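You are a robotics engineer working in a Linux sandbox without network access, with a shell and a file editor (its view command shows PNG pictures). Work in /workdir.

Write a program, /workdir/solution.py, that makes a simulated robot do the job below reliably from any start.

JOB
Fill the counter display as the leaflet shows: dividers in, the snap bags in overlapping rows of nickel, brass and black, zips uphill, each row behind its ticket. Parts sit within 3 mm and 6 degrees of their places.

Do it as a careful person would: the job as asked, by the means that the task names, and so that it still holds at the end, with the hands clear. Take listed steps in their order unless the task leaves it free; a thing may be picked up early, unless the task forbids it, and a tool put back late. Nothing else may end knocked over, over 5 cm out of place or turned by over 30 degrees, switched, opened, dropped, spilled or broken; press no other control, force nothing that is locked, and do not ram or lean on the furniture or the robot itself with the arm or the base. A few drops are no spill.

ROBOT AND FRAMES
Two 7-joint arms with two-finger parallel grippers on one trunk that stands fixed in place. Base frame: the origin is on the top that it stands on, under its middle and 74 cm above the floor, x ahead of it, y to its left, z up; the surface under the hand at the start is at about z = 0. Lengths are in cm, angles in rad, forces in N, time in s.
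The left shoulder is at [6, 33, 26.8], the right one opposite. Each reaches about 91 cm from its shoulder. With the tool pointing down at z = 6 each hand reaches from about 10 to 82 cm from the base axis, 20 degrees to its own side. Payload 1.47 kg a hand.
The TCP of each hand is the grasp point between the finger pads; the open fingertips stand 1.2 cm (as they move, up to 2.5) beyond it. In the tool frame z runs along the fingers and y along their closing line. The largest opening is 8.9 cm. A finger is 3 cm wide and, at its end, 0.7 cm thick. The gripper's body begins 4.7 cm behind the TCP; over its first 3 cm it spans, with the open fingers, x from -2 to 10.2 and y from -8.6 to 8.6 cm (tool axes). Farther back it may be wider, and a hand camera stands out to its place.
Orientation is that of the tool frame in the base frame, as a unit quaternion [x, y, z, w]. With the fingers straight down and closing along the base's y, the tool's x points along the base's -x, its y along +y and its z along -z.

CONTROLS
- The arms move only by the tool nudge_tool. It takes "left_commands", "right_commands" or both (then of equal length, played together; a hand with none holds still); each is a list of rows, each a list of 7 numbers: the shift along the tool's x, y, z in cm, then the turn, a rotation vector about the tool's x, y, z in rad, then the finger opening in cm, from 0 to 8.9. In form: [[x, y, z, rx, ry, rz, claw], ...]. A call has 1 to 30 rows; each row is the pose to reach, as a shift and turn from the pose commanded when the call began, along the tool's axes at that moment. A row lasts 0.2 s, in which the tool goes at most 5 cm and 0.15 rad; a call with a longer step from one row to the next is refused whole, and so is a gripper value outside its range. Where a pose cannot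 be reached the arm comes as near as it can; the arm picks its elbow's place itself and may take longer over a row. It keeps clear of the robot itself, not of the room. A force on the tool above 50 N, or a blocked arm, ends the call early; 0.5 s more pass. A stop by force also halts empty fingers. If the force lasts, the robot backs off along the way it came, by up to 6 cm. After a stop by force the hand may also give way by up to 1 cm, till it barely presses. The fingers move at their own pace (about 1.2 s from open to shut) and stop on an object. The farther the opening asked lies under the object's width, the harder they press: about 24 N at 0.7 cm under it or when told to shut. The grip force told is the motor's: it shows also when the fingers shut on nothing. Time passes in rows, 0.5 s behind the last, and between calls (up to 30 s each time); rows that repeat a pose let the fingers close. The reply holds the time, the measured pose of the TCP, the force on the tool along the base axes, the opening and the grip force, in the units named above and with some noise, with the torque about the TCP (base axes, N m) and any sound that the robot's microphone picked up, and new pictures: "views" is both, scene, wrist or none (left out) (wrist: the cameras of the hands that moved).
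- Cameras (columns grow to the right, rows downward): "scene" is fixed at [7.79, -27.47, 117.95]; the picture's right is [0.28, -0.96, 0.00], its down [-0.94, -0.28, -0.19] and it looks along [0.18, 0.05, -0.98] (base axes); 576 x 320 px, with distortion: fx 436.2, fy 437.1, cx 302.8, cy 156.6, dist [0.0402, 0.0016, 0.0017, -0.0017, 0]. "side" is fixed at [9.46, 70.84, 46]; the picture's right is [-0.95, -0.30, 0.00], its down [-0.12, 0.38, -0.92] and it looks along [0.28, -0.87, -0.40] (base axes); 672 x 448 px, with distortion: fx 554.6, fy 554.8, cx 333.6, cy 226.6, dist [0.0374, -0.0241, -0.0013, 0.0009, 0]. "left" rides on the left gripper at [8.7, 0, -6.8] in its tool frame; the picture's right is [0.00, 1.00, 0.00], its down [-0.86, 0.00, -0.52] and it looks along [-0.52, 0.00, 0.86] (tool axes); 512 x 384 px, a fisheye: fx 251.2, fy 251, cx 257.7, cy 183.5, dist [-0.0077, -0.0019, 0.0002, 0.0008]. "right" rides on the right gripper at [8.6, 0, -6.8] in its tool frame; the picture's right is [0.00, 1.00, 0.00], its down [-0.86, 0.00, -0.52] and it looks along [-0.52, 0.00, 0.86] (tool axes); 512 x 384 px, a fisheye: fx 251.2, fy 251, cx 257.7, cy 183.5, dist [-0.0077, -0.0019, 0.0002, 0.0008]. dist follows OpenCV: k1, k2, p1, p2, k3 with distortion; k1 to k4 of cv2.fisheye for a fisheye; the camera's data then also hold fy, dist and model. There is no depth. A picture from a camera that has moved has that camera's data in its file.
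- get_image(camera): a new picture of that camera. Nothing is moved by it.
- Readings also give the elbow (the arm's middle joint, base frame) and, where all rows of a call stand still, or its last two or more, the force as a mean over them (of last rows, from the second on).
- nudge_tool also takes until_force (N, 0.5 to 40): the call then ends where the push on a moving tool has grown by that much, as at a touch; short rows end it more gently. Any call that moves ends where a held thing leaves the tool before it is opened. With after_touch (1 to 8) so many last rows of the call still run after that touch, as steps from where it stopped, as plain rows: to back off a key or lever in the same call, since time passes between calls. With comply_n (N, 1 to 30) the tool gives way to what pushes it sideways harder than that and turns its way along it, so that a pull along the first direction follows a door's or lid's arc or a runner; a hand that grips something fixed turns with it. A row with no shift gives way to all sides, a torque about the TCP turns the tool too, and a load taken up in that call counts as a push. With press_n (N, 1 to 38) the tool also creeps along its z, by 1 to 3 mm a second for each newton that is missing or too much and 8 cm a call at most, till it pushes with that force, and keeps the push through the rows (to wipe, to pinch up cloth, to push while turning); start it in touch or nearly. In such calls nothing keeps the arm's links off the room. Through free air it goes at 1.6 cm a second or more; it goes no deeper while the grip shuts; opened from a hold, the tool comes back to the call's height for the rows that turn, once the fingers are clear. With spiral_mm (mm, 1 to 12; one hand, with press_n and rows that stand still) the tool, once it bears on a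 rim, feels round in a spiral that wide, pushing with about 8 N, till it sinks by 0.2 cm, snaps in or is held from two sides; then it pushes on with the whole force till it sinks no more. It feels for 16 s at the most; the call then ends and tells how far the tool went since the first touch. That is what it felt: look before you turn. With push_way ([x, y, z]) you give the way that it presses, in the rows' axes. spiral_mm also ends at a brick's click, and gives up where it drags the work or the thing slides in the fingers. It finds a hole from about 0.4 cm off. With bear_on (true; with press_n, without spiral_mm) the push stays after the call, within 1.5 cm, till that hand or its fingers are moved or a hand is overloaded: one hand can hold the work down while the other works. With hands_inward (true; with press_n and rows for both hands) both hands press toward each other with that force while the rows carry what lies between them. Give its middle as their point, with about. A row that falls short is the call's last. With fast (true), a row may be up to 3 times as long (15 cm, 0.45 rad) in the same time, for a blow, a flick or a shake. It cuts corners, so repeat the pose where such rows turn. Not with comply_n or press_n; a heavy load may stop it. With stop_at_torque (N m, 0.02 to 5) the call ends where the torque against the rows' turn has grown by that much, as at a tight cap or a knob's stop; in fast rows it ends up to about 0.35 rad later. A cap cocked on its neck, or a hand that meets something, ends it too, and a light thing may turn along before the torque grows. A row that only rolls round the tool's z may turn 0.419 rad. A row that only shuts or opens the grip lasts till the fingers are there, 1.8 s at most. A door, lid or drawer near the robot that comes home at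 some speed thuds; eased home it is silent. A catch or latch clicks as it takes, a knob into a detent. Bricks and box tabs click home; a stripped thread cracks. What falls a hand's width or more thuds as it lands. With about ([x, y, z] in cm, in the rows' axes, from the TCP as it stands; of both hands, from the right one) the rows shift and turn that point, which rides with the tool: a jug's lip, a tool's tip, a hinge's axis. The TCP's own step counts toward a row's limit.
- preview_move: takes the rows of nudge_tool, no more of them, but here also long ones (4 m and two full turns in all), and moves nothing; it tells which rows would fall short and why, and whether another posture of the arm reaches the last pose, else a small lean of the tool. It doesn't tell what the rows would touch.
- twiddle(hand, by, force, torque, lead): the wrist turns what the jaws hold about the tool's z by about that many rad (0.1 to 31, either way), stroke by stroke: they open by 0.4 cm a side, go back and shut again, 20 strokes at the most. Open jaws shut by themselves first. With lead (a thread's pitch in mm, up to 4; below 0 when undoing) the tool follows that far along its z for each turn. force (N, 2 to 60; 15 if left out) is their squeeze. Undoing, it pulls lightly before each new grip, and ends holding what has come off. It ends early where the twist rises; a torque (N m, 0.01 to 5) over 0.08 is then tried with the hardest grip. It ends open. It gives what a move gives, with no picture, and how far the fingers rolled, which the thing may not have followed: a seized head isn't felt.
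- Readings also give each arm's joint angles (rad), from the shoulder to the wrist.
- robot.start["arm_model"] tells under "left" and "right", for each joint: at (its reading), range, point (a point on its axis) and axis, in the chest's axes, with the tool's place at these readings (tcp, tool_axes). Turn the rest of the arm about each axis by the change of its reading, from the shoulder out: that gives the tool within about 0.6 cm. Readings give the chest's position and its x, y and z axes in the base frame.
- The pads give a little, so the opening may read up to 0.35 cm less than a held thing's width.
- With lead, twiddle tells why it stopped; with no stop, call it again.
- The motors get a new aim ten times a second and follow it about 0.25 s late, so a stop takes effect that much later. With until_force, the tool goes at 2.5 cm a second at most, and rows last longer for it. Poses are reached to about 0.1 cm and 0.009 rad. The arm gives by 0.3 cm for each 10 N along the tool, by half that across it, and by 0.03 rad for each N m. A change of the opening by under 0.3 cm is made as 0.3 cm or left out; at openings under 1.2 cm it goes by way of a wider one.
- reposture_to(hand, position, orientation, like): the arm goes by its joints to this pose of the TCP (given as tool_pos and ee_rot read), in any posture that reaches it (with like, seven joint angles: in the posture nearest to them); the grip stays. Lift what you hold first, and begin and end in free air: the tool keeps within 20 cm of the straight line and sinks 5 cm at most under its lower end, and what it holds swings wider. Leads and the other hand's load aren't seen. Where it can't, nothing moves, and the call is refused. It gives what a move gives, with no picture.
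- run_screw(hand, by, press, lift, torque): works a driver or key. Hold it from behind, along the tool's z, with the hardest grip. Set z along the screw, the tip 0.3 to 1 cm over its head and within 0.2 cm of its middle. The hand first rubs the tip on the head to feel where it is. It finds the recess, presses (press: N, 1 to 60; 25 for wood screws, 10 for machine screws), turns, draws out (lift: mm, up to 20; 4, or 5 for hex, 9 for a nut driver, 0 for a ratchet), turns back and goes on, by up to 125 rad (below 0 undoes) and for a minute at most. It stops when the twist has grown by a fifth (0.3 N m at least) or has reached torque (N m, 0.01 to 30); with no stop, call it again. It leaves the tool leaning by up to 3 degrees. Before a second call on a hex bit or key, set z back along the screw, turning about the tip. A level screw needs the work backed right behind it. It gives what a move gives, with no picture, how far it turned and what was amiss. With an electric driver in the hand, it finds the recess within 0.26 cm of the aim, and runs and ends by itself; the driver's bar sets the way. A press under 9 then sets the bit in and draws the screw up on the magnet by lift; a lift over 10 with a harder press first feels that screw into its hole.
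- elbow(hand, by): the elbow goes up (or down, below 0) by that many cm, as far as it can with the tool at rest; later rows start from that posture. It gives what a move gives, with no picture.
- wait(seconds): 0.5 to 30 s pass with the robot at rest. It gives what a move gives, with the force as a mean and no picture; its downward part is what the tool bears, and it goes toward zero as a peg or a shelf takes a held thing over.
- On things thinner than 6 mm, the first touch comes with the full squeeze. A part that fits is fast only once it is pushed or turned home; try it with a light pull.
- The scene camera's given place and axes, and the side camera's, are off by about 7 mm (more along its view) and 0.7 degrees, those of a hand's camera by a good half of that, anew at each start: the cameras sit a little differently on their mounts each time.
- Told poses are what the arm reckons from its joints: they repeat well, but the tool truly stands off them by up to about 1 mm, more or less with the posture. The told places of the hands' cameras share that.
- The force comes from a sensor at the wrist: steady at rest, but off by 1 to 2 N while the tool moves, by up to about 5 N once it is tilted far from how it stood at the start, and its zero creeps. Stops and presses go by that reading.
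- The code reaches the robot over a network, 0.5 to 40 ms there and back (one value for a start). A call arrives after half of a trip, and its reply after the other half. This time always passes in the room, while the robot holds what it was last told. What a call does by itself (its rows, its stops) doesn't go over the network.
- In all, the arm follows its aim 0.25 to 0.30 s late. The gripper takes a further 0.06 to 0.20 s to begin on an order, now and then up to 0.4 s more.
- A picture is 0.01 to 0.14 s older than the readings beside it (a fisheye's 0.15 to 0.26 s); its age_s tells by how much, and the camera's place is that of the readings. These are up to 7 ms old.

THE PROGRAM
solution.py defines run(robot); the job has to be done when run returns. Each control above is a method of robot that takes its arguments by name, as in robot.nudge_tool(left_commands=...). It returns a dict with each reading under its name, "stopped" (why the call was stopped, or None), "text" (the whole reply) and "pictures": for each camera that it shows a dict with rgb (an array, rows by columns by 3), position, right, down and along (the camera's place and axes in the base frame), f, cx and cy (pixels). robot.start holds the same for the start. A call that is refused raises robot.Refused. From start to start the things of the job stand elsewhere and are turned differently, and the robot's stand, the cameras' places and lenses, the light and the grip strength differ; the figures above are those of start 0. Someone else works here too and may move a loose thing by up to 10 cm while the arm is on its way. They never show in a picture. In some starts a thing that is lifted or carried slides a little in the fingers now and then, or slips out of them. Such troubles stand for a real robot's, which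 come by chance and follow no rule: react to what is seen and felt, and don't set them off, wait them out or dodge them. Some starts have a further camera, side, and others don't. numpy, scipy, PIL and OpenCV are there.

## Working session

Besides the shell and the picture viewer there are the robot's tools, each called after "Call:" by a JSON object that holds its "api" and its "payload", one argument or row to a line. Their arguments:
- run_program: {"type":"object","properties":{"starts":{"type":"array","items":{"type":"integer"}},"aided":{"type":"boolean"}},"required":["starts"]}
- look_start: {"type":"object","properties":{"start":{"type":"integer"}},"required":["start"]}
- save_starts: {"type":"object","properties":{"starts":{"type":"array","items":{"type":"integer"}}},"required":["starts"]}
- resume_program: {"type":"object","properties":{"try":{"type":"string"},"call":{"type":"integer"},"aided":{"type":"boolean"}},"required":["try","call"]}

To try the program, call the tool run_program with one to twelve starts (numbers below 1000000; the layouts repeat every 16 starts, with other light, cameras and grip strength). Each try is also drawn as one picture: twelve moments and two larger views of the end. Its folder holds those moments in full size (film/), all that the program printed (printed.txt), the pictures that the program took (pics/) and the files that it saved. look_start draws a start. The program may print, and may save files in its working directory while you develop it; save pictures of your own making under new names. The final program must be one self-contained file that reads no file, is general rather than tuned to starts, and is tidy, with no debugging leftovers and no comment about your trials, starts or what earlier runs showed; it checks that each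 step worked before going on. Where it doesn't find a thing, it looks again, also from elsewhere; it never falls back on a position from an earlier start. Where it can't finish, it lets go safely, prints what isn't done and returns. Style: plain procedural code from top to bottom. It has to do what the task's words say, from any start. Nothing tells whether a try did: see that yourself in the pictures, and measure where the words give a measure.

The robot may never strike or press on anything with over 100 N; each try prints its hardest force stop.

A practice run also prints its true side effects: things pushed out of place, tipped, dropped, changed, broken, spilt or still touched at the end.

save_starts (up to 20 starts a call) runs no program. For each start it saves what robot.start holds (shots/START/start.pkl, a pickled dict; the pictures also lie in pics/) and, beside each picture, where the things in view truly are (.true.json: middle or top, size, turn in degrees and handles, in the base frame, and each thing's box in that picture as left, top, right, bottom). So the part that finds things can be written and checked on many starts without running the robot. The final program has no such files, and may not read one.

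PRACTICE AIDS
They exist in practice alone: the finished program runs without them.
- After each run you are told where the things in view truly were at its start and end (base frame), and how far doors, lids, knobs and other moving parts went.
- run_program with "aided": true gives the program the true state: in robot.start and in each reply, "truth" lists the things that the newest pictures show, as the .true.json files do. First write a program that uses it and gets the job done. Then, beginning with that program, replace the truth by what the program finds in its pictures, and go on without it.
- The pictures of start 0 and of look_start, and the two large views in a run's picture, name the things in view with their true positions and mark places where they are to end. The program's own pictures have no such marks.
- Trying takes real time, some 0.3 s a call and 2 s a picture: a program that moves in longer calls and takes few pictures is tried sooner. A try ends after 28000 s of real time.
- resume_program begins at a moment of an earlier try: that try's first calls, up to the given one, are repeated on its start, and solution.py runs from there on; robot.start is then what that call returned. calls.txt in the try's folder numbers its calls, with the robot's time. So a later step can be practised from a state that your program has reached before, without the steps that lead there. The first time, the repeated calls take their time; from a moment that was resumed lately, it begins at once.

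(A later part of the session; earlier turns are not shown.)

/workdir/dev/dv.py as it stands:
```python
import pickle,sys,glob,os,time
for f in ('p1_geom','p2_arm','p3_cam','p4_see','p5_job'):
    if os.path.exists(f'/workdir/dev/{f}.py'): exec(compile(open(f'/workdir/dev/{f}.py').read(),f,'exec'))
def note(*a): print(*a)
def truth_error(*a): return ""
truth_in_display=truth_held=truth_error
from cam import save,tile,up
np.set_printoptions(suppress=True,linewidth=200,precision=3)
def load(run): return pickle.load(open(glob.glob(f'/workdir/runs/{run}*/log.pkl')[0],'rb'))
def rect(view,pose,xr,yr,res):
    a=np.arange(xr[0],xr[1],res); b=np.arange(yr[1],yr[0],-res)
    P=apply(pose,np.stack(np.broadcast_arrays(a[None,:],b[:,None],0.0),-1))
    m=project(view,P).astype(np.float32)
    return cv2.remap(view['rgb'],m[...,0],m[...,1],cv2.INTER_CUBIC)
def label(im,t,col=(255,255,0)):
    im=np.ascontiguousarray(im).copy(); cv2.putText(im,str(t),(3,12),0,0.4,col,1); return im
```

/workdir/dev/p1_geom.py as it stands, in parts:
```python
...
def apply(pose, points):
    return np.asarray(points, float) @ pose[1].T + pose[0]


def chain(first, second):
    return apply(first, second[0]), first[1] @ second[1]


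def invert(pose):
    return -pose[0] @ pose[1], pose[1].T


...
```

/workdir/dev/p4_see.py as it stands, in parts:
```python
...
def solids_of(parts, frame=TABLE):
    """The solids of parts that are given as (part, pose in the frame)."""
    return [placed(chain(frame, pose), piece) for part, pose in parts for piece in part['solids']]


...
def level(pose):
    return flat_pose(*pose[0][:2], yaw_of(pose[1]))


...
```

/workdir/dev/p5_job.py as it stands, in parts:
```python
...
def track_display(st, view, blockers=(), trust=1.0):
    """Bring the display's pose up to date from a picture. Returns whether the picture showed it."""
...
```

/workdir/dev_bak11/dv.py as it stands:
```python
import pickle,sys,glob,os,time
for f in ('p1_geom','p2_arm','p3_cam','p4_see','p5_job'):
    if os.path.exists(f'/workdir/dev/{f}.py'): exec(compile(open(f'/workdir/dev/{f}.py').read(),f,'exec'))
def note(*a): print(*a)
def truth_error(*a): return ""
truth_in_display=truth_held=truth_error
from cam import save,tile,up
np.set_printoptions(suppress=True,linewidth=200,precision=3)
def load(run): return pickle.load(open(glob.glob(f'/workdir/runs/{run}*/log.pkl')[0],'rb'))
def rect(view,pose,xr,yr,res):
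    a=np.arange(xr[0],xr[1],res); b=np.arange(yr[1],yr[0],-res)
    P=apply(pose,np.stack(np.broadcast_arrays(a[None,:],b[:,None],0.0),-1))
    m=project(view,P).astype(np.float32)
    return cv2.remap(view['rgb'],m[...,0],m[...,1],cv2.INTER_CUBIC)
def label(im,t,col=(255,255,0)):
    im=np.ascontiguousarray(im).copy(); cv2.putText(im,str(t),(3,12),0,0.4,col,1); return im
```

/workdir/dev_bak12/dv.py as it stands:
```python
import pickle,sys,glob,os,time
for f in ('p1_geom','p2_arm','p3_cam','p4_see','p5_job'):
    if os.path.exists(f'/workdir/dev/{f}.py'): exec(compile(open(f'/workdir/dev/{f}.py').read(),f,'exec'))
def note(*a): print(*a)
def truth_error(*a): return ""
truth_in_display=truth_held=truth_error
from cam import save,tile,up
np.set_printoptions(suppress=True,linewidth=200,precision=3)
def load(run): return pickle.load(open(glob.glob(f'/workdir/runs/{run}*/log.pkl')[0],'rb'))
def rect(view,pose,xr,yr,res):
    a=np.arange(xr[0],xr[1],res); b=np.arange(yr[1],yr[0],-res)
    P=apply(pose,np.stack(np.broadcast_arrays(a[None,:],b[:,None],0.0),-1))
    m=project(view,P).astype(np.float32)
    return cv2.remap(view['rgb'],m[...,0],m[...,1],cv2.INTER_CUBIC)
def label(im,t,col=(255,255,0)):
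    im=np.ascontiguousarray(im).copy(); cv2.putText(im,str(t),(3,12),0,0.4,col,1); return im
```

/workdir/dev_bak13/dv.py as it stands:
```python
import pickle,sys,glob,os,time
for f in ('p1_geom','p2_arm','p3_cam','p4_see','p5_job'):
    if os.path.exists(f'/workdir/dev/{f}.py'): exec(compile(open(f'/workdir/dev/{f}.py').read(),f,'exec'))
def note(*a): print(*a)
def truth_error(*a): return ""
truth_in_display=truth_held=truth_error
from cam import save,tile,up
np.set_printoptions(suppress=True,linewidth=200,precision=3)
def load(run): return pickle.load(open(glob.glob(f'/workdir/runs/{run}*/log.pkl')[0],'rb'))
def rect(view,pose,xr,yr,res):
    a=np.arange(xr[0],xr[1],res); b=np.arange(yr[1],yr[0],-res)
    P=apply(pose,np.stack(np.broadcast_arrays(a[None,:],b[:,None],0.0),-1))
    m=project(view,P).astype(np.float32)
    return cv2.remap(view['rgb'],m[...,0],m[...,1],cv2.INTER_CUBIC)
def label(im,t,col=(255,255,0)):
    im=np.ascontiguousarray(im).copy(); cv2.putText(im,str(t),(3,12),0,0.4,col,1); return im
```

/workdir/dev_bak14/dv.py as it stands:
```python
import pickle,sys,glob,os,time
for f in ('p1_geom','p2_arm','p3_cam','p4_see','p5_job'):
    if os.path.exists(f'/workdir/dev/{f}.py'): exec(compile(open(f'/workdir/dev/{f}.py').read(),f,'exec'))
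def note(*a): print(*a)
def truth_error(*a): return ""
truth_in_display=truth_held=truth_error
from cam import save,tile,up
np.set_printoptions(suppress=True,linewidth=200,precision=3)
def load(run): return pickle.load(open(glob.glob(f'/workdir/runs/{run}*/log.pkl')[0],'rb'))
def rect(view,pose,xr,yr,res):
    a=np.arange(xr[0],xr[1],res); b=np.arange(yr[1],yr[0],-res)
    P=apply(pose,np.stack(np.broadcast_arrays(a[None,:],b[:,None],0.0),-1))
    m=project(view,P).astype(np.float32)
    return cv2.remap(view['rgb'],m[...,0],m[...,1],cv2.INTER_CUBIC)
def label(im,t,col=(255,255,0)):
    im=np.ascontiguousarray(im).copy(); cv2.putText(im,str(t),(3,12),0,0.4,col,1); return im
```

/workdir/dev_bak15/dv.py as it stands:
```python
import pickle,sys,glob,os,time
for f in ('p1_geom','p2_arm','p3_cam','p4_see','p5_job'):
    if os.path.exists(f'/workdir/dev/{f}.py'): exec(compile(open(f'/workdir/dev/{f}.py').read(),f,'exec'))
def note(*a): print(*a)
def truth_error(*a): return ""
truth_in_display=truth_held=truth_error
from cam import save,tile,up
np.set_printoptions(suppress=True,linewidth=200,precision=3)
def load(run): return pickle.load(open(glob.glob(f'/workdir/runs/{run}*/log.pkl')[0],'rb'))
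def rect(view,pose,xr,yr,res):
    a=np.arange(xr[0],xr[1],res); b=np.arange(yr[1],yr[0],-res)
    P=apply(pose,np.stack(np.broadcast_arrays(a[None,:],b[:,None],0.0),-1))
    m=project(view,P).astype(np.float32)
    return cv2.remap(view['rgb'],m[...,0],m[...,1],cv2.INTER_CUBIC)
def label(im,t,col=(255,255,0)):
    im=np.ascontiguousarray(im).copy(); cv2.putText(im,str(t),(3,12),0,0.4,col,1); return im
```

```bash
cd /workdir/dev; cat > mkset.py <<'E'
from dv import *
S=[]
for f in sorted(glob.glob('/workdir/runs/04[3-57]_start*/log.pkl')+glob.glob('/workdir/runs/052_start*/log.pkl')):
    L=pickle.load(open(f,'rb')); st=pickle.load(open(f.replace('log.pkl','st.pkl'),'rb'))
    if len(st['done'])<14: continue
    for i,e in enumerate(L):
        if i<len(L)-22 or e['display'] is None: continue
        D=L[i+1]['display'] if i+1<len(L) else st['display']; v=e['view']; p=apply(invert(D),v['tool'][0])
        if abs(p[0])<12.5 and -13<p[1]<-9.8 and p[2]<16 and v['gap']<0.3:
            k=11 if abs(p[0])<4 else 12 if p[0]>0 else 13
            v={a:b for a,b in v.items() if a not in('layers','open')}
            S.append(dict(run=f.split('/')[-2],i=i,view=v,D=level(D),done=st['done'][:k],stand=st['stand'],held=v['gap']>0.12,p=p,spot=st['done'][k][1],truth=e['truth'],part=st['done'][k][0]))
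pickle.dump(S,open('/tmp/tset.pkl','wb')); print(len(S),sum(s['held'] for s in S))
E
python mkset.py; cat > evt.py <<'E'
from dv import *
note=lambda *a:0
S=pickle.load(open('/tmp/tset.pkl','rb'))[::int(sys.argv[1])]
exec(open(sys.argv[2]).read()) if len(sys.argv)>2 else 0
R=[];t0=time.time()
for s in S:
    v=s['view']; row=[]
    for dx,dy in ((0,0),(0.3,0.45),(-0.3,0.85),(0.2,-0.6)):
        st={'display':chain(s['D'],(np.array([dx,dy,0]),np.eye(3))),'done':s['done'],'stand':s['stand']}
        hold=min((invert(g) for _,g in s['part']['grips']),key=lambda h:abs(chain(v['tool'],h)[1][2,0]))
        ok=track_display(st,v,solids_of([(s['part'],hold)],v['tool']) if s['held'] else ())
        d=apply(invert(s['D']),apply(st['display'],s['spot'][0]))-s['spot'][0]
        row.append([*d,ok])
    R.append(row); v.pop('layers'); v.pop('open')
R=np.array(R); held=np.array([s['held'] for s in S]); print('time per',(time.time()-t0)/len(S)/4)
for name,m in (('held',held),('after',~held)):
    print(name,m.sum())
    for j in range(4):
        r=R[m,j]; bad=(np.abs(r[:,:2]).max(1)>0.35); ok=r[:,3]>0
        g=r[~bad&ok]; print('  prior',j,'wrong&accepted',(bad&ok).sum(),'rejected',(~ok).sum(),'mean',g[:,:3].mean(0),'sd',g[:,:3].std(0))
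pickle.dump(R,open('/tmp/R.pkl','wb'))
E
timeout 560 python evt.py 2
```

```text
282 188
  display 1.00 [ 38.757 -17.687   0.101] 86.92
  display 0.86 [ 37.842 -18.252  -0.383] 87.43
  display 0.86 [ 37.841 -18.248  -0.384] 87.41
  display 0.80 [ 39.54  -17.353   0.488] 85.85
  display 0.88 [ 38.756 -17.669   0.071] 87.22
  display 0.76 [ 38.78  -17.623   0.104] 87.33
  display 0.88 [ 38.756 -17.668   0.072] 87.22
  display 0.88 [ 38.756 -17.669   0.071] 87.22
  display 0.95 [ 38.646 -17.724   0.097] 86.93
  display 0.83 [ 37.882 -17.115  -0.174] 87.27
  display 0.83 [ 37.846 -18.036  -0.169] 87.32
  display 0.88 [ 38.628 -17.687   0.109] 86.79
  display 1.00 [ 38.706 -17.619   0.032] 87.22
  display 0.96 [ 37.742 -17.871  -0.322] 87.95
  display 0.96 [ 37.74  -17.872  -0.324] 87.96
  display 0.90 [ 39.741 -17.171   0.576] 87.11
  display 0.89 [ 38.792 -17.584   0.058] 87.22
  display 0.89 [ 37.858 -17.99   -0.528] 87.44
  display 0.89 [ 37.858 -17.988  -0.523] 87.45
  display 0.86 [ 38.797 -17.585   0.061] 87.21
  display 1.00 [ 30.03  -20.627   0.181] -85.59
  display 1.00 [ 30.029 -20.627   0.181] -85.59
  display 0.71 [ 30.929 -19.826  -0.18 ] -85.71
  display 0.70 [ 30.97  -20.452  -0.171] -85.7
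  display 1.00 [ 29.96  -20.563   0.096] -85.58
  display 1.00 [ 29.963 -20.565   0.095] -85.59
  display 0.97 [ 30.756 -20.297  -0.414] -85.26
  display 1.00 [ 29.961 -20.562   0.095] -85.59
  display 0.97 [ 29.75  -20.589   0.091] -86.26
  display 0.97 [ 29.755 -20.598   0.089] -86.3
  display 0.88 [ 30.489 -20.28   -0.41 ] -85.84
  display 0.97 [ 29.754 -20.597   0.09 ] -86.29
  display 1.00 [ 29.738 -20.519   0.173] -85.78
  display 1.00 [ 29.733 -20.522   0.177] -85.81
  display 0.82 [ 30.688 -20.058  -0.183] -86.5
  display 0.95 [ 29.173 -20.49    0.407] -85.81
  display 0.90 [ 36.544 -19.989   0.088] 14.24
  display 0.83 [ 35.589 -19.277  -0.411] 14.34
  display 0.83 [ 35.591 -19.276  -0.41 ] 14.34
  display 0.96 [ 37.445 -20.694   0.619] 14.31
  display 0.87 [ 36.543 -20.027   0.066] 14.32
  display 0.87 [ 36.542 -20.027   0.066] 14.32
  display 0.73 [ 36.074 -19.46   -0.302] 15.51
  display 0.87 [ 36.543 -20.027   0.065] 14.32
  display 1.00 [ 36.45  -19.921   0.081] 14.34
  display 0.88 [ 35.744 -19.203  -0.249] 14.39
  display 0.83 [ 36.561 -18.988  -0.255] 14.43
  display 0.88 [ 36.872 -20.419   0.335] 13.32
  display 1.00 [ 36.613 -19.927   0.034] 14.23
  display 0.91 [ 35.959 -19.175  -0.342] 14.39
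  display 0.91 [ 35.959 -19.174  -0.342] 14.39
  display 1.00 [ 36.613 -19.928   0.035] 14.23
  display 0.96 [ 36.379 -19.695  -0.139] 14.71
  display 0.88 [ 35.894 -19.278  -0.474] 14.49
  display 0.88 [ 35.892 -19.278  -0.476] 14.49
  display 0.83 [ 36.682 -20.087   0.078] 14.34
  display 0.93 [ 28.705 -19.818   0.028] -79.58
  display 0.93 [ 28.704 -19.818   0.03 ] -79.57
  display 0.74 [ 29.689 -19.754  -0.381] -79.72
  display 0.75 [ 28.051 -20.304   0.365] -80.77
  display 0.97 [ 28.545 -19.701   0.102] -79.69
  display 0.97 [ 28.545 -19.702   0.101] -79.69
  display 0.91 [ 29.51  -19.971  -0.432] -79.97
  display 0.93 [ 28.543 -19.701   0.102] -79.69
  display 0.97 [ 28.541 -19.715   0.088] -79.48
  display 0.97 [ 28.541 -19.715   0.089] -79.47
  display 0.86 [ 29.524 -20.015  -0.549] -79.82
  display 0.97 [ 28.541 -19.715   0.089] -79.48
  display 1.00 [ 28.748 -19.892   0.037] -79.64
  display 1.00 [ 28.748 -19.889   0.035] -79.64
  display 0.86 [ 29.682 -19.256  -0.372] -79.48
  display 1.00 [ 28.747 -19.893   0.038] -79.64
  display 0.88 [ 35.83  -19.549   0.099] 18.77
  display 0.78 [ 34.873 -18.914  -0.366] 18.99
  display 0.79 [ 34.875 -18.925  -0.364] 19.02
  display 0.83 [ 36.426 -20.135   0.516] 17.72
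  display 0.85 [ 35.847 -19.596   0.081] 18.88
  display 0.85 [ 35.847 -19.596   0.08 ] 18.87
  display 0.85 [ 35.847 -19.597   0.081] 18.88
  display 0.85 [ 35.845 -19.597   0.082] 18.88
  display 1.00 [ 35.727 -19.48    0.03 ] 18.52
  display 0.91 [ 35.727 -19.012  -0.166] 19.19
  display 0.91 [ 35.238 -18.877  -0.276] 19.43
  display 0.89 [ 35.694 -19.558   0.058] 18.86
  display 1.00 [ 35.569 -19.638   0.02 ] 17.84
  display 1.00 [ 35.568 -19.638   0.019] 17.84
  display 0.92 [ 34.839 -18.927  -0.374] 17.97
  display 1.00 [ 35.567 -19.637   0.019] 17.85
  display 0.87 [ 35.739 -19.807   0.084] 17.66
  display 0.92 [ 34.933 -19.025  -0.437] 18.0
  display 0.92 [ 34.932 -19.023  -0.438] 18.0
  display 0.92 [ 34.94  -19.015  -0.426] 18.04
  display 1.00 [ 35.947 -18.506   0.057] -171.96
  display 0.94 [ 35.694 -19.03   -0.204] -171.58
  display 0.94 [ 36.029 -19.324   0.03 ] -172.04
  display 0.94 [ 35.932 -18.222   0.078] -171.8
  display 0.96 [ 36.007 -18.383   0.11 ] -171.37
  display 0.88 [ 36.528 -19.21   -0.342] -171.12
  display 0.88 [ 36.53  -19.212  -0.345] -171.11
  display 0.96 [ 36.007 -18.383   0.11 ] -171.38
  display 0.77 [ 35.892 -18.239   0.215] -171.5
  display 0.89 [ 36.491 -19.091  -0.402] -171.19
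  display 0.89 [ 36.487 -19.09   -0.402] -171.16
  display 0.77 [ 35.892 -18.239   0.216] -171.5
  display 0.86 [ 27.279 -19.303   0.269] 178.41
  display 0.87 [ 27.541 -19.6     0.065] -179.79
  display 0.73 [ 27.404 -20.402  -0.225] 179.59
  display 0.73 [ 27.403 -20.403  -0.227] 179.59
  display 1.00 [ 27.559 -19.593   0.039] 179.72
  display 0.88 [ 27.179 -20.444  -0.398] 179.55
  display 0.88 [ 27.18  -20.444  -0.397] 179.55
  display 1.00 [ 27.559 -19.593   0.039] 179.72
  display 0.89 [ 27.605 -19.42    0.122] 179.77
  display 0.81 [ 27.278 -20.263  -0.362] 178.74
  display 0.83 [ 27.263 -20.258  -0.37 ] 178.83
  display 0.89 [ 27.605 -19.421   0.12 ] 179.78
  display 0.95 [ 27.518 -19.334   0.202] 179.8
  display 0.95 [ 27.449 -19.602   0.074] 179.68
  display 0.91 [ 27.557 -19.594   0.094] 179.62
  display 0.82 [ 27.246 -18.603   0.542] -178.81
  display 0.97 [ 33.073 -19.87    0.127] -89.49
  display 0.97 [ 33.074 -19.872   0.126] -89.5
  display 0.79 [ 34.09  -20.728  -0.365] -89.39
  display 0.93 [ 32.387 -19.521   0.428] -88.3
  display 0.82 [ 33.042 -19.828   0.135] -89.54
  display 0.84 [ 34.001 -20.738  -0.459] -89.47
  display 0.84 [ 34.    -20.734  -0.456] -89.48
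  display 0.82 [ 33.042 -19.829   0.135] -89.54
  display 1.00 [ 33.162 -19.933   0.083] -89.94
  display 1.00 [ 33.161 -19.933   0.081] -89.94
  display 0.81 [ 33.994 -19.604  -0.261] -88.86
  display 0.94 [ 32.668 -20.192   0.337] -90.77
  display 1.00 [ 33.127 -19.96    0.154] -89.24
  display 0.93 [ 33.137 -20.21    0.152] -89.15
  display 0.90 [ 34.033 -18.784  -0.361] -89.57
  display 1.00 [ 33.126 -19.962   0.155] -89.25
  display 0.88 [ 33.066 -19.912   0.167] -89.11
  display 0.97 [ 33.5   -20.086  -0.156] -89.57
  display 0.93 [ 33.502 -20.083  -0.158] -89.55
  display 0.88 [ 33.065 -19.911   0.17 ] -89.09
  display 1.00 [ 33.135 -18.158   0.019] -89.64
  display 0.91 [ 33.143 -18.474   0.017] -89.68
  display 0.88 [ 33.94  -17.816  -0.327] -88.59
  display 0.95 [ 32.452 -18.26    0.335] -89.54
  display 1.00 [ 33.04  -18.183   0.17 ] -89.28
  display 0.93 [ 33.929 -16.939  -0.307] -89.67
  display 0.93 [ 33.92  -16.132  -0.224] -89.88
  display 1.00 [ 33.035 -18.188   0.173] -89.31
  display 0.89 [ 32.966 -18.107   0.163] -89.0
  display 0.94 [ 33.473 -18.395  -0.186] -89.63
  display 0.94 [ 33.475 -18.384  -0.187] -89.61
  display 0.89 [ 32.968 -18.105   0.162] -88.98
  display 0.83 [ 31.653 -18.385   0.259] -83.86
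  display 0.76 [ 32.596 -18.488  -0.028] -83.9
  display 0.76 [ 32.595 -18.486  -0.027] -83.9
  display 0.83 [ 31.653 -18.385   0.259] -83.85
  display 1.00 [ 31.658 -18.444   0.037] -84.02
  display 0.80 [ 32.47  -18.096  -0.38 ] -83.3
  display 0.80 [ 32.461 -18.085  -0.381] -83.24
  display 1.00 [ 31.657 -18.444   0.036] -84.01
  display 0.94 [ 31.508 -18.488   0.074] -84.1
  display 0.94 [ 31.5   -18.488   0.079] -84.07
  display 0.88 [ 32.276 -18.128  -0.46 ] -83.46
  display 0.94 [ 31.491 -18.48    0.082] -84.01
  display 0.95 [ 31.505 -18.574   0.148] -84.14
  display 0.95 [ 31.507 -18.572   0.147] -84.12
  display 0.75 [ 32.238 -17.602  -0.151] -85.01
  display 0.89 [ 30.849 -19.018   0.509] -82.74
  display 0.86 [ 36.873 -20.82    0.129] -91.29
  display 0.97 [ 36.889 -20.83    0.134] -91.58
  display 0.82 [ 37.827 -21.734  -0.375] -91.39
  display 0.89 [ 36.872 -20.819   0.129] -91.28
  display 0.85 [ 36.788 -20.765   0.12 ] -91.13
  display 0.79 [ 37.641 -21.5    -0.401] -92.1
  display 0.85 [ 37.693 -21.625  -0.461] -91.76
  display 0.85 [ 36.788 -20.765   0.121] -91.13
  display 1.00 [ 36.92  -20.785   0.043] -91.41
  display 0.94 [ 37.861 -20.893  -0.557] -91.38
  display 0.94 [ 37.863 -20.893  -0.557] -91.39
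  display 1.00 [ 36.92  -20.785   0.044] -91.41
  display 0.97 [ 36.859 -20.906   0.109] -91.29
  display 0.90 [ 36.844 -21.16    0.111] -91.32
  display 0.90 [ 37.731 -20.86   -0.434] -91.66
  display 0.97 [ 36.857 -20.909   0.11 ] -91.3
  display 0.86 [ 36.602 -21.103   0.151] -89.43
  display 0.86 [ 36.967 -21.319  -0.128] -89.58
  display 0.86 [ 36.965 -21.314  -0.126] -89.59
  display 0.83 [ 36.599 -21.1     0.151] -89.39
  display 0.89 [ 33.82  -19.177   0.14 ] -87.1
  display 0.84 [ 33.854 -19.314   0.142] -87.88
  display 0.79 [ 34.825 -19.547  -0.169] -87.74
  display 0.65 [ 33.22  -18.96    0.282] -86.16
  display 1.00 [ 33.85  -19.277   0.05 ] -87.68
  display 0.93 [ 34.738 -18.96   -0.481] -87.13
  display 0.93 [ 34.739 -18.957  -0.482] -87.14
  display 1.00 [ 33.849 -19.276   0.051] -87.68
  display 0.97 [ 33.809 -19.341   0.029] -87.79
  display 0.97 [ 33.808 -19.34    0.029] -87.79
  display 0.84 [ 34.563 -19.073  -0.508] -87.26
  display 0.97 [ 33.807 -19.339   0.03 ] -87.78
  display 1.00 [ 33.806 -19.427   0.084] -87.65
  display 1.00 [ 33.805 -19.429   0.083] -87.65
  display 0.78 [ 34.533 -18.047  -0.216] -88.74
  display 0.90 [ 33.323 -19.173   0.344] -86.61
  display 0.94 [ 27.09  -20.405   0.143] -96.79
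  display 0.83 [ 27.953 -21.285  -0.315] -96.84
  display 0.83 [ 27.954 -21.283  -0.315] -96.84
  display 0.88 [ 27.092 -20.408   0.143] -96.81
  display 0.89 [ 26.96  -20.634   0.097] -96.18
  display 0.87 [ 27.728 -21.453  -0.414] -96.13
  display 0.87 [ 27.728 -21.456  -0.414] -96.13
  display 0.81 [ 26.931 -20.614   0.111] -96.04
  display 1.00 [ 27.021 -20.664   0.034] -96.12
  display 0.92 [ 27.063 -20.681   0.003] -96.09
  display 0.92 [ 27.066 -20.682   0.   ] -96.1
  display 1.00 [ 27.013 -20.661   0.04 ] -96.12
  display 0.97 [ 26.908 -20.809   0.079] -96.31
  display 0.93 [ 27.739 -21.127  -0.417] -96.63
  display 0.93 [ 28.043 -18.351  -0.299] -96.92
  display 0.97 [ 26.902 -20.812   0.082] -96.33
  display 0.86 [ 26.785 -20.557   0.18 ] -95.91
  display 0.83 [ 26.627 -20.37    0.322] -95.78
  display 0.91 [ 27.366 -20.167  -0.196] -96.16
  display 0.83 [ 26.625 -20.371   0.323] -95.79
  display 1.00 [ 27.454 -20.195   0.042] -84.58
  display 0.89 [ 28.472 -20.477  -0.547] -84.62
  display 0.90 [ 28.355 -20.063   0.123] -84.64
  display 1.00 [ 27.453 -20.195   0.043] -84.58
  display 1.00 [ 27.47  -20.137  -0.001] -84.63
  display 1.00 [ 27.47  -20.137  -0.001] -84.63
  display 0.97 [ 28.376 -20.245  -0.685] -84.59
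  display 1.00 [ 27.469 -20.136  -0.   ] -84.62
  display 1.00 [ 27.42  -20.117   0.026] -84.56
  display 1.00 [ 27.422 -20.116   0.024] -84.57
  display 1.00 [ 27.422 -20.116   0.025] -84.56
  display 1.00 [ 27.42  -20.117   0.026] -84.56
  display 1.00 [ 27.462 -20.177   0.037] -84.64
  display 1.00 [ 27.464 -20.177   0.038] -84.63
  display 0.85 [ 28.419 -19.67   -0.336] -84.55
  display 1.00 [ 27.466 -20.174   0.034] -84.65
  display 1.00 [ 38.765 -17.663   0.075] 87.36
  display 0.78 [ 37.82  -18.334  -0.407] 87.54
  display 0.81 [ 37.847 -18.235  -0.365] 87.64
  display 0.85 [ 39.598 -17.304   0.522] 86.32
  display 0.87 [ 38.819 -17.687   0.068] 87.56
  display 0.87 [ 38.818 -17.689   0.069] 87.56
  display 0.87 [ 38.82  -17.688   0.069] 87.57
  display 0.72 [ 38.977 -17.676   0.145] 87.45
  display 1.00 [ 38.782 -17.794   0.12 ] 87.64
  display 0.88 [ 38.278 -17.509  -0.115] 87.68
  display 0.89 [ 37.939 -18.062  -0.191] 87.82
  display 1.00 [ 38.787 -17.795   0.126] 87.65
  display 1.00 [ 38.74  -17.606   0.044] 87.52
  display 0.91 [ 37.774 -17.943  -0.407] 87.74
  display 0.91 [ 37.773 -17.945  -0.409] 87.74
  display 1.00 [ 38.739 -17.606   0.043] 87.52
  display 0.88 [ 38.795 -17.615   0.099] 87.63
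  display 0.85 [ 37.831 -18.008  -0.48 ] 87.88
  display 0.85 [ 37.831 -18.007  -0.479] 87.88
  display 0.88 [ 38.794 -17.615   0.098] 87.63
  display 0.89 [ 26.712 -21.29    0.121] -94.54
  display 0.88 [ 26.703 -21.251   0.15 ] -94.57
  display 0.74 [ 27.765 -21.776  -0.211] -94.72
  display 0.72 [ 25.95  -21.091   0.386] -94.69
  display 1.00 [ 26.799 -21.259   0.038] -94.72
  display 1.00 [ 26.806 -21.261   0.033] -94.72
  display 1.00 [ 26.807 -21.261   0.03 ] -94.72
  display 1.00 [ 26.792 -21.257   0.043] -94.72
  display 1.00 [ 26.815 -21.299   0.023] -94.75
  display 1.00 [ 26.817 -21.299   0.023] -94.75
  display 1.00 [ 26.817 -21.299   0.022] -94.75
  display 1.00 [ 26.814 -21.298   0.024] -94.75
  display 0.95 [ 26.754 -21.473   0.135] -95.2
  display 0.91 [ 27.658 -21.665  -0.245] -95.27
  display 0.91 [ 27.68  -21.644  -0.251] -95.14
  display 0.95 [ 26.215 -21.14    0.389] -94.25
  display 1.00 [ 30.046 -20.576   0.08 ] -85.76
  display 0.91 [ 31.014 -20.881  -0.596] -85.79
  display 0.91 [ 31.013 -20.878  -0.593] -85.78
  display 1.00 [ 30.046 -20.576   0.08 ] -85.76
  display 0.98 [ 29.968 -20.543   0.08 ] -85.53
  display 0.98 [ 29.968 -20.544   0.079] -85.52
  display 0.93 [ 30.861 -20.85   -0.665] -85.46
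  display 0.98 [ 29.968 -20.543   0.079] -85.52
  display 1.00 [ 29.888 -20.592   0.141] -85.71
  display 1.00 [ 29.89  -20.594   0.14 ] -85.72
  display 0.95 [ 30.704 -20.279  -0.272] -85.24
  display 0.80 [ 29.257 -20.897   0.477] -86.49
  display 0.97 [ 29.957 -20.61    0.092] -85.44
  display 0.93 [ 30.805 -20.82   -0.389] -86.11
  display 0.93 [ 30.809 -20.815  -0.391] -86.09
  display 0.97 [ 29.955 -20.613   0.093] -85.45
  display 0.89 [ 29.824 -20.579   0.18 ] -85.61
  display 0.89 [ 30.302 -20.696  -0.142] -85.74
  display 0.86 [ 30.317 -20.745  -0.158] -85.68
  display 0.86 [ 29.621 -20.493   0.319] -85.42
  display 1.00 [ 36.517 -19.913   0.074] 14.34
  display 0.74 [ 36.12  -19.114  -0.276] 14.71
  display 0.81 [ 35.536 -19.262  -0.297] 14.72
  display 0.75 [ 36.989 -20.591   0.398] 13.44
  display 1.00 [ 36.382 -19.962   0.078] 14.68
  display 0.94 [ 36.012 -19.238  -0.376] 15.21
  display 0.94 [ 36.01  -19.238  -0.376] 15.21
  display 1.00 [ 36.392 -19.971   0.09 ] 14.73
  display 0.92 [ 36.419 -19.928   0.045] 14.21
  display 0.85 [ 35.839 -19.327  -0.452] 14.95
  display 0.85 [ 35.833 -19.328  -0.454] 14.95
  display 0.92 [ 36.417 -19.931   0.046] 14.23
  display 1.00 [ 36.414 -19.837   0.101] 14.73
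  display 0.00 [ 36.045 -19.427  -0.039] 14.75
  display 0.00 [ 35.783 -19.096  -0.143] 14.93
  display 1.00 [ 36.41  -19.833   0.1  ] 14.75
  display 1.00 [ 28.641 -19.857   0.04 ] -79.41
  display 1.00 [ 28.641 -19.856   0.04 ] -79.41
  display 0.93 [ 29.676 -20.071  -0.684] -79.44
  display 1.00 [ 28.64  -19.855   0.041] -79.4
  display 0.94 [ 28.591 -19.855   0.029] -79.32
  display 0.96 [ 28.596 -19.855   0.026] -79.33
  display 0.93 [ 29.527 -20.078  -0.755] -79.23
  display 0.94 [ 28.591 -19.855   0.029] -79.31
  display 1.00 [ 28.589 -19.796   0.126] -79.63
  display 1.00 [ 28.59  -19.781   0.124] -79.64
  display 0.95 [ 29.316 -19.377  -0.277] -78.94
  display 0.80 [ 27.897 -20.185   0.511] -80.02
  display 0.97 [ 28.704 -19.859   0.085] -79.05
  display 0.97 [ 28.709 -19.864   0.081] -79.08
  display 0.75 [ 29.657 -20.246  -0.359] -79.85
  display 0.97 [ 28.699 -19.867   0.088] -79.08
  display 0.88 [ 28.603 -20.22    0.127] -78.4
  display 0.85 [ 29.006 -20.399  -0.079] -78.91
  display 0.85 [ 29.016 -20.389  -0.091] -78.84
  display 0.82 [ 28.397 -20.103   0.236] -77.98
  display 0.94 [ 35.759 -19.525   0.039] 19.06
  display 0.94 [ 35.76  -19.523   0.039] 19.06
  display 0.73 [ 34.869 -18.881  -0.231] 19.46
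  display 0.80 [ 36.287 -20.12    0.301] 17.97
  display 0.97 [ 35.641 -19.499   0.029] 19.18
  display 0.90 [ 36.223 -18.76   -0.244] 19.64
  display 0.87 [ 35.212 -18.781  -0.4  ] 19.68
  display 0.93 [ 36.064 -20.023   0.395] 18.65
  display 0.97 [ 35.693 -19.6     0.067] 19.16
  display 0.95 [ 35.681 -19.598   0.058] 19.15
  display 0.91 [ 35.2   -18.903  -0.482] 19.66
  display 0.97 [ 35.694 -19.601   0.067] 19.16
  display 1.00 [ 35.789 -19.502   0.031] 19.32
  display 0.88 [ 35.532 -18.689   0.047] 19.22
  display 0.88 [ 35.533 -18.689   0.047] 19.22
  display 0.80 [ 36.132 -20.444   0.04 ] 19.3
  display 0.83 [27.756 55.515  0.091] -99.12
  display 0.89 [27.89  55.468  0.048] -99.28
  display 0.83 [27.887 55.465  0.048] -99.28
  display 0.83 [27.888 55.465  0.047] -99.28
  display 0.82 [27.823 55.529  0.108] -99.17
  display 0.80 [27.824 55.528  0.111] -99.15
  display 0.80 [27.821 55.53   0.109] -99.16
  display 0.82 [27.821 55.529  0.11 ] -99.18
  display 1.00 [28.016 55.474  0.033] -99.24
  display 0.83 [28.561 55.346 -0.01 ] -99.49
  display 0.83 [28.859 55.343  0.034] -99.39
  display 1.00 [28.015 55.476  0.035] -99.24
  display 0.93 [27.9   55.341  0.028] -99.2
  display 0.93 [28.694 55.065 -0.445] -99.6
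  display 0.93 [28.699 55.072 -0.447] -99.58
  display 0.90 [27.742 55.445  0.133] -98.98
  display 0.91 [28.235 55.338 -0.246] -97.93
  display 0.91 [28.163 54.822 -0.241] -97.91
  display 0.88 [28.622 55.932 -0.466] -97.96
  display 0.83 [27.671 55.331  0.149] -97.32
  display 0.96 [27.981 55.493  0.006] -99.5
  display 0.62 [28.689 55.809 -0.223] -97.64
  display 0.73 [28.977 56.242 -0.348] -98.99
  display 0.96 [27.983 55.493  0.002] -99.5
  display 0.96 [27.979 55.605  0.012] -99.09
  display 0.96 [27.981 55.602  0.008] -99.08
  display 0.88 [28.854 55.105 -0.417] -99.54
  display 0.96 [27.977 55.605  0.012] -99.09
  display 0.82 [27.853 55.656  0.107] -98.88
  display 0.96 [27.947 55.597  0.047] -99.02
  display 0.89 [28.713 55.066 -0.494] -99.23
  display 0.79 [27.852 55.656  0.105] -98.89
  display 1.00 [27.772 55.595  0.199] -98.89
  display 0.94 [28.001 55.514  0.093] -98.97
  display 0.86 [28.754 55.313 -0.226] -99.61
  display 0.83 [27.991 55.354  0.081] -98.96
  display 1.00 [ 33.016 -18.016   0.104] -89.61
  display 1.00 [ 33.016 -18.019   0.106] -89.64
  display 0.81 [ 34.026 -18.9    -0.385] -89.67
  display 0.84 [ 32.353 -17.679   0.411] -88.57
  display 0.87 [ 32.929 -17.939   0.126] -89.44
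  display 0.83 [ 33.913 -18.84   -0.469] -89.64
  display 0.85 [ 33.91  -18.831  -0.457] -89.65
  display 0.85 [ 32.927 -17.938   0.125] -89.43
  display 1.00 [ 33.033 -17.988   0.036] -89.58
  display 0.93 [ 33.972 -18.048  -0.542] -89.57
  display 0.93 [ 33.971 -18.051  -0.556] -89.55
  display 0.96 [ 32.138 -17.925   0.61 ] -89.61
  display 0.93 [ 33.059 -18.085   0.102] -89.43
  display 0.90 [ 33.933 -16.288  -0.301] -90.1
  display 0.87 [ 33.937 -19.978  -0.324] -89.99
  display 0.93 [ 33.059 -18.075   0.101] -89.44
  display 0.86 [ 32.883 -18.055   0.131] -89.56
  display 0.94 [ 33.402 -18.276  -0.224] -89.93
  display 0.94 [ 33.402 -18.277  -0.226] -89.92
  display 0.83 [ 32.731 -17.901   0.253] -89.32
  display 0.78 [ 31.66  -18.208   0.151] -83.13
  display 0.71 [ 32.621 -18.296  -0.13 ] -83.24
  display 0.71 [ 32.621 -18.292  -0.132] -83.23
  display 0.71 [ 32.621 -18.291  -0.131] -83.24
  display 1.00 [ 31.483 -18.33    0.038] -83.12
  display 0.80 [ 32.341 -18.011  -0.434] -82.78
  display 0.80 [ 32.337 -18.007  -0.431] -82.76
  display 1.00 [ 31.485 -18.331   0.038] -83.13
  display 1.00 [ 31.544 -18.307   0.025] -83.28
  display 1.00 [ 31.546 -18.309   0.023] -83.29
  display 0.88 [ 32.305 -18.002  -0.489] -82.87
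  display 1.00 [ 31.553 -18.317   0.018] -83.33
  display 0.90 [ 31.676 -18.304   0.153] -83.3
  display 0.95 [ 31.688 -18.291   0.149] -83.22
  display 0.90 [ 31.595 -17.469   0.148] -83.21
  display 0.60 [ 31.821 -18.531   0.093] -83.38
  display 0.97 [ 36.882 -20.858   0.112] -91.77
  display 0.94 [ 36.894 -20.863   0.105] -91.75
  display 0.82 [ 37.822 -21.757  -0.374] -91.46
  display 0.97 [ 36.879 -20.855   0.114] -91.77
  display 0.85 [ 36.767 -20.823   0.128] -91.26
  display 0.85 [ 37.704 -21.695  -0.426] -91.61
  display 0.85 [ 37.705 -21.688  -0.424] -91.62
  display 0.85 [ 36.767 -20.823   0.129] -91.26
  display 1.00 [ 36.837 -20.856   0.103] -91.43
  display 0.91 [ 37.814 -20.952  -0.473] -91.45
  display 0.91 [ 37.815 -20.953  -0.474] -91.46
  display 1.00 [ 36.049 -20.773   0.583] -91.49
  display 1.00 [ 36.83  -20.963   0.052] -91.33
  display 1.00 [ 36.829 -20.964   0.052] -91.35
  display 0.88 [ 37.809 -20.566  -0.416] -91.09
  display 1.00 [ 36.829 -20.963   0.051] -91.34
  display 0.88 [ 36.76  -20.934   0.079] -91.42
  display 0.93 [ 37.208 -20.722  -0.211] -91.29
  display 0.93 [ 37.208 -20.721  -0.212] -91.29
  display 0.93 [ 37.208 -20.721  -0.212] -91.29
  display 0.96 [ 38.547 -17.711   0.035] 85.25
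  display 0.75 [ 37.883 -18.231  -0.257] 85.32
  display 0.71 [ 37.584 -18.304  -0.309] 85.47
  display 0.82 [ 39.53  -17.676   0.482] 85.46
  display 0.97 [ 38.41  -17.752   0.006] 85.26
  display 0.94 [ 37.609 -17.561  -0.459] 85.65
  display 0.72 [ 37.816 -15.785  -0.219] 86.44
  display 0.97 [ 38.409 -17.75    0.008] 85.25
  display 0.94 [ 38.545 -17.806   0.064] 85.43
  display 0.94 [ 38.536 -17.794   0.051] 85.38
  display 0.88 [ 37.701 -18.015  -0.531] 85.89
  display 0.94 [ 38.548 -17.809   0.066] 85.45
  display 1.00 [ 38.517 -17.69    0.013] 85.45
  display 0.80 [ 37.914 -17.933  -0.236] 85.57
  display 0.80 [ 37.606 -17.969  -0.286] 85.56
  display 0.78 [ 39.325 -17.399   0.313] 85.19
  display 1.00 [27.838 55.42  -0.009] -100.13
  display 1.00 [27.838 55.42  -0.009] -100.13
  display 1.00 [27.838 55.421 -0.009] -100.13
  display 1.00 [27.838 55.42  -0.009] -100.13
  display 0.91 [27.802 55.426 -0.008] -99.95
  display 0.91 [27.802 55.426 -0.009] -99.95
  display 0.68 [28.556 55.728 -0.462] -99.06
  display 0.91 [27.802 55.426 -0.009] -99.95
  display 0.94 [28.08  55.36   0.073] -100.19
  display 0.88 [28.935 55.152  0.028] -100.35
  display 0.88 [28.934 55.152  0.027] -100.34
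  display 0.94 [28.078 55.361  0.074] -100.19
  display 0.97 [27.837 55.288  0.071] -100.09
  display 0.90 [28.886 56.491 -0.322] -100.58
  display 0.90 [29.014 57.168 -0.239] -100.71
  display 0.97 [27.84  55.293  0.077] -100.07
  display 0.91 [28.15  55.026 -0.228] -100.52
  display 0.91 [28.147 55.029 -0.225] -100.54
  display 0.81 [27.563 53.752  0.02 ] -100.15
  display 0.91 [28.149 55.029 -0.228] -100.52
  display 0.79 [ 26.74  -21.184   0.171] -94.51
  display 0.79 [ 26.88  -21.242   0.132] -94.61
  display 0.62 [ 27.781 -21.507  -0.103] -94.86
  display 0.74 [ 26.137 -20.904   0.33 ] -93.66
  display 1.00 [ 26.814 -21.239   0.028] -94.73
  display 1.00 [ 26.817 -21.24    0.025] -94.73
  display 0.90 [ 26.869 -21.256  -0.019] -94.71
  display 1.00 [ 26.807 -21.238   0.034] -94.73
  display 1.00 [ 26.781 -21.242   0.049] -94.7
  display 1.00 [ 26.781 -21.243   0.048] -94.69
  display 1.00 [ 26.781 -21.242   0.049] -94.69
  display 1.00 [ 26.78  -21.242   0.05 ] -94.7
  display 0.94 [ 26.755 -21.286   0.158] -94.54
  display 0.94 [ 26.754 -21.284   0.165] -94.54
  display 0.82 [ 27.762 -21.008  -0.204] -95.22
  display 0.95 [ 26.234 -21.118   0.387] -94.34
  display 0.94 [ 31.556 -18.355   0.063] -83.47
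  display 0.91 [ 31.532 -18.312   0.063] -83.12
  display 0.71 [ 32.501 -18.559  -0.253] -83.82
  display 0.86 [ 30.661 -17.688   0.471] -83.02
  display 0.96 [ 31.544 -18.301   0.085] -83.17
  display 0.76 [ 32.51  -18.951  -0.393] -83.46
  display 0.76 [ 32.509 -18.948  -0.393] -83.47
  display 0.96 [ 31.543 -18.3     0.086] -83.17
  display 1.00 [ 31.582 -18.334   0.054] -83.59
  display 1.00 [ 31.586 -18.337   0.053] -83.61
  display 0.83 [ 32.444 -18.008  -0.215] -83.0
  display 0.96 [ 30.708 -18.572   0.462] -83.51
  display 0.97 [ 31.569 -18.417   0.086] -83.46
  display 0.80 [ 31.648 -18.429   0.038] -83.39
  display 0.73 [ 32.233 -16.349  -0.274] -84.08
  display 0.97 [ 31.568 -18.419   0.087] -83.47
  display 0.89 [ 31.555 -18.369   0.114] -83.27
  display 0.97 [ 31.936 -18.563  -0.132] -83.95
  display 0.97 [ 31.938 -18.562  -0.133] -83.94
  display 0.86 [ 31.279 -18.292   0.302] -83.24
  display 0.89 [ 36.77  -20.66    0.115] -90.1
  display 0.83 [ 36.831 -20.765   0.121] -90.77
  display 0.73 [ 37.808 -21.515  -0.218] -90.53
  display 0.89 [ 36.77  -20.659   0.116] -90.11
  display 1.00 [ 36.738 -20.712   0.005] -90.42
  display 0.94 [ 37.656 -20.808  -0.671] -90.43
  display 0.94 [ 37.656 -20.808  -0.672] -90.43
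  display 1.00 [ 36.737 -20.712   0.006] -90.42
  display 0.97 [ 36.691 -20.731   0.022] -90.47
  display 0.97 [ 36.691 -20.731   0.022] -90.47
  display 0.87 [ 36.701 -20.732   0.01 ] -90.46
  display 0.97 [ 36.69  -20.731   0.023] -90.46
  display 1.00 [ 36.816 -20.791   0.061] -90.43
  display 1.00 [ 36.817 -20.792   0.062] -90.43
  display 0.85 [ 37.835 -20.426  -0.278] -90.05
  display 0.81 [ 36.192 -20.77    0.042] -90.29
  display 1.00 [ 35.688 -19.463   0.045] 19.5
  display 0.78 [ 34.809 -18.842  -0.401] 19.81
  display 1.00 [ 35.688 -19.464   0.046] 19.5
  display 1.00 [ 35.689 -19.463   0.046] 19.5
  display 0.86 [ 35.733 -19.51    0.065] 19.69
  display 0.86 [ 35.735 -19.509   0.066] 19.68
  display 0.86 [ 35.734 -19.509   0.066] 19.68
  display 0.86 [ 35.734 -19.509   0.066] 19.68
  display 1.00 [ 35.575 -19.497   0.074] 19.77
  display 0.91 [ 36.316 -18.396  -0.264] 20.15
  display 0.86 [ 34.642 -18.967  -0.276] 19.98
  display 1.00 [ 35.573 -19.499   0.08 ] 19.79
  display 1.00 [ 35.738 -19.352   0.009] 19.51
  display 0.88 [ 35.328 -18.81   -0.25 ] 20.1
  display 0.88 [ 35.099 -18.582  -0.409] 20.04
  display 1.00 [ 35.737 -19.353   0.009] 19.51
  display 0.89 [ 35.426 -19.605   0.081] 18.19
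  display 0.93 [ 35.131 -19.284  -0.18 ] 18.35
  display 1.00 [ 35.125 -19.282  -0.186] 18.33
  display 0.89 [ 35.426 -19.606   0.081] 18.19
  display 0.84 [ 32.992 -17.896   0.181] -88.99
  display 0.84 [ 32.992 -17.897   0.181] -88.99
  display 0.65 [ 34.032 -18.668  -0.139] -89.47
  display 0.83 [ 32.997 -17.888   0.179] -88.93
  display 1.00 [ 33.037 -17.981   0.09 ] -89.51
  display 1.00 [ 33.037 -17.981   0.09 ] -89.51
  display 0.95 [ 33.966 -18.056  -0.604] -89.5
  display 1.00 [ 33.037 -17.981   0.09 ] -89.51
  display 1.00 [ 33.06  -18.02    0.022] -89.49
  display 1.00 [ 33.062 -18.021   0.02 ] -89.49
  display 1.00 [ 33.061 -18.019   0.02 ] -89.49
  display 1.00 [ 33.06  -18.02    0.022] -89.49
  display 1.00 [ 32.984 -18.12    0.118] -89.7
  display 1.00 [ 33.004 -18.097   0.111] -89.56
  display 0.87 [ 33.908 -17.037  -0.286] -90.32
  display 1.00 [ 32.993 -18.111   0.112] -89.65
time per 0.08552784150373852
held 94
  prior 0 wrong&accepted 0 rejected 0 mean [-0.    -0.     0.068] sd [0.003 0.004 0.053]
  prior 1 wrong&accepted 45 rejected 2 mean [0.02  0.028 0.071] sd [0.069 0.074 0.051]
  prior 2 wrong&accepted 85 rejected 2 mean [-0.005  0.078  0.024] sd [0.029 0.097 0.025]
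  prior 3 wrong&accepted 36 rejected 1 mean [ 0.002 -0.002  0.059] sd [0.026 0.059 0.046]
after 47
  prior 0 wrong&accepted 0 rejected 0 mean [ 0.008 -0.026  0.053] sd [0.04  0.053 0.08 ]
  prior 1 wrong&accepted 23 rejected 0 mean [-0.002 -0.025  0.036] sd [0.032 0.042 0.081]
  prior 2 wrong&accepted 37 rejected 0 mean [ 0.007 -0.001  0.03 ] sd [0.018 0.034 0.015]
  prior 3 wrong&accepted 4 rejected 0 mean [-0.004 -0.058  0.08 ] sd [0.048 0.08  0.091]
```

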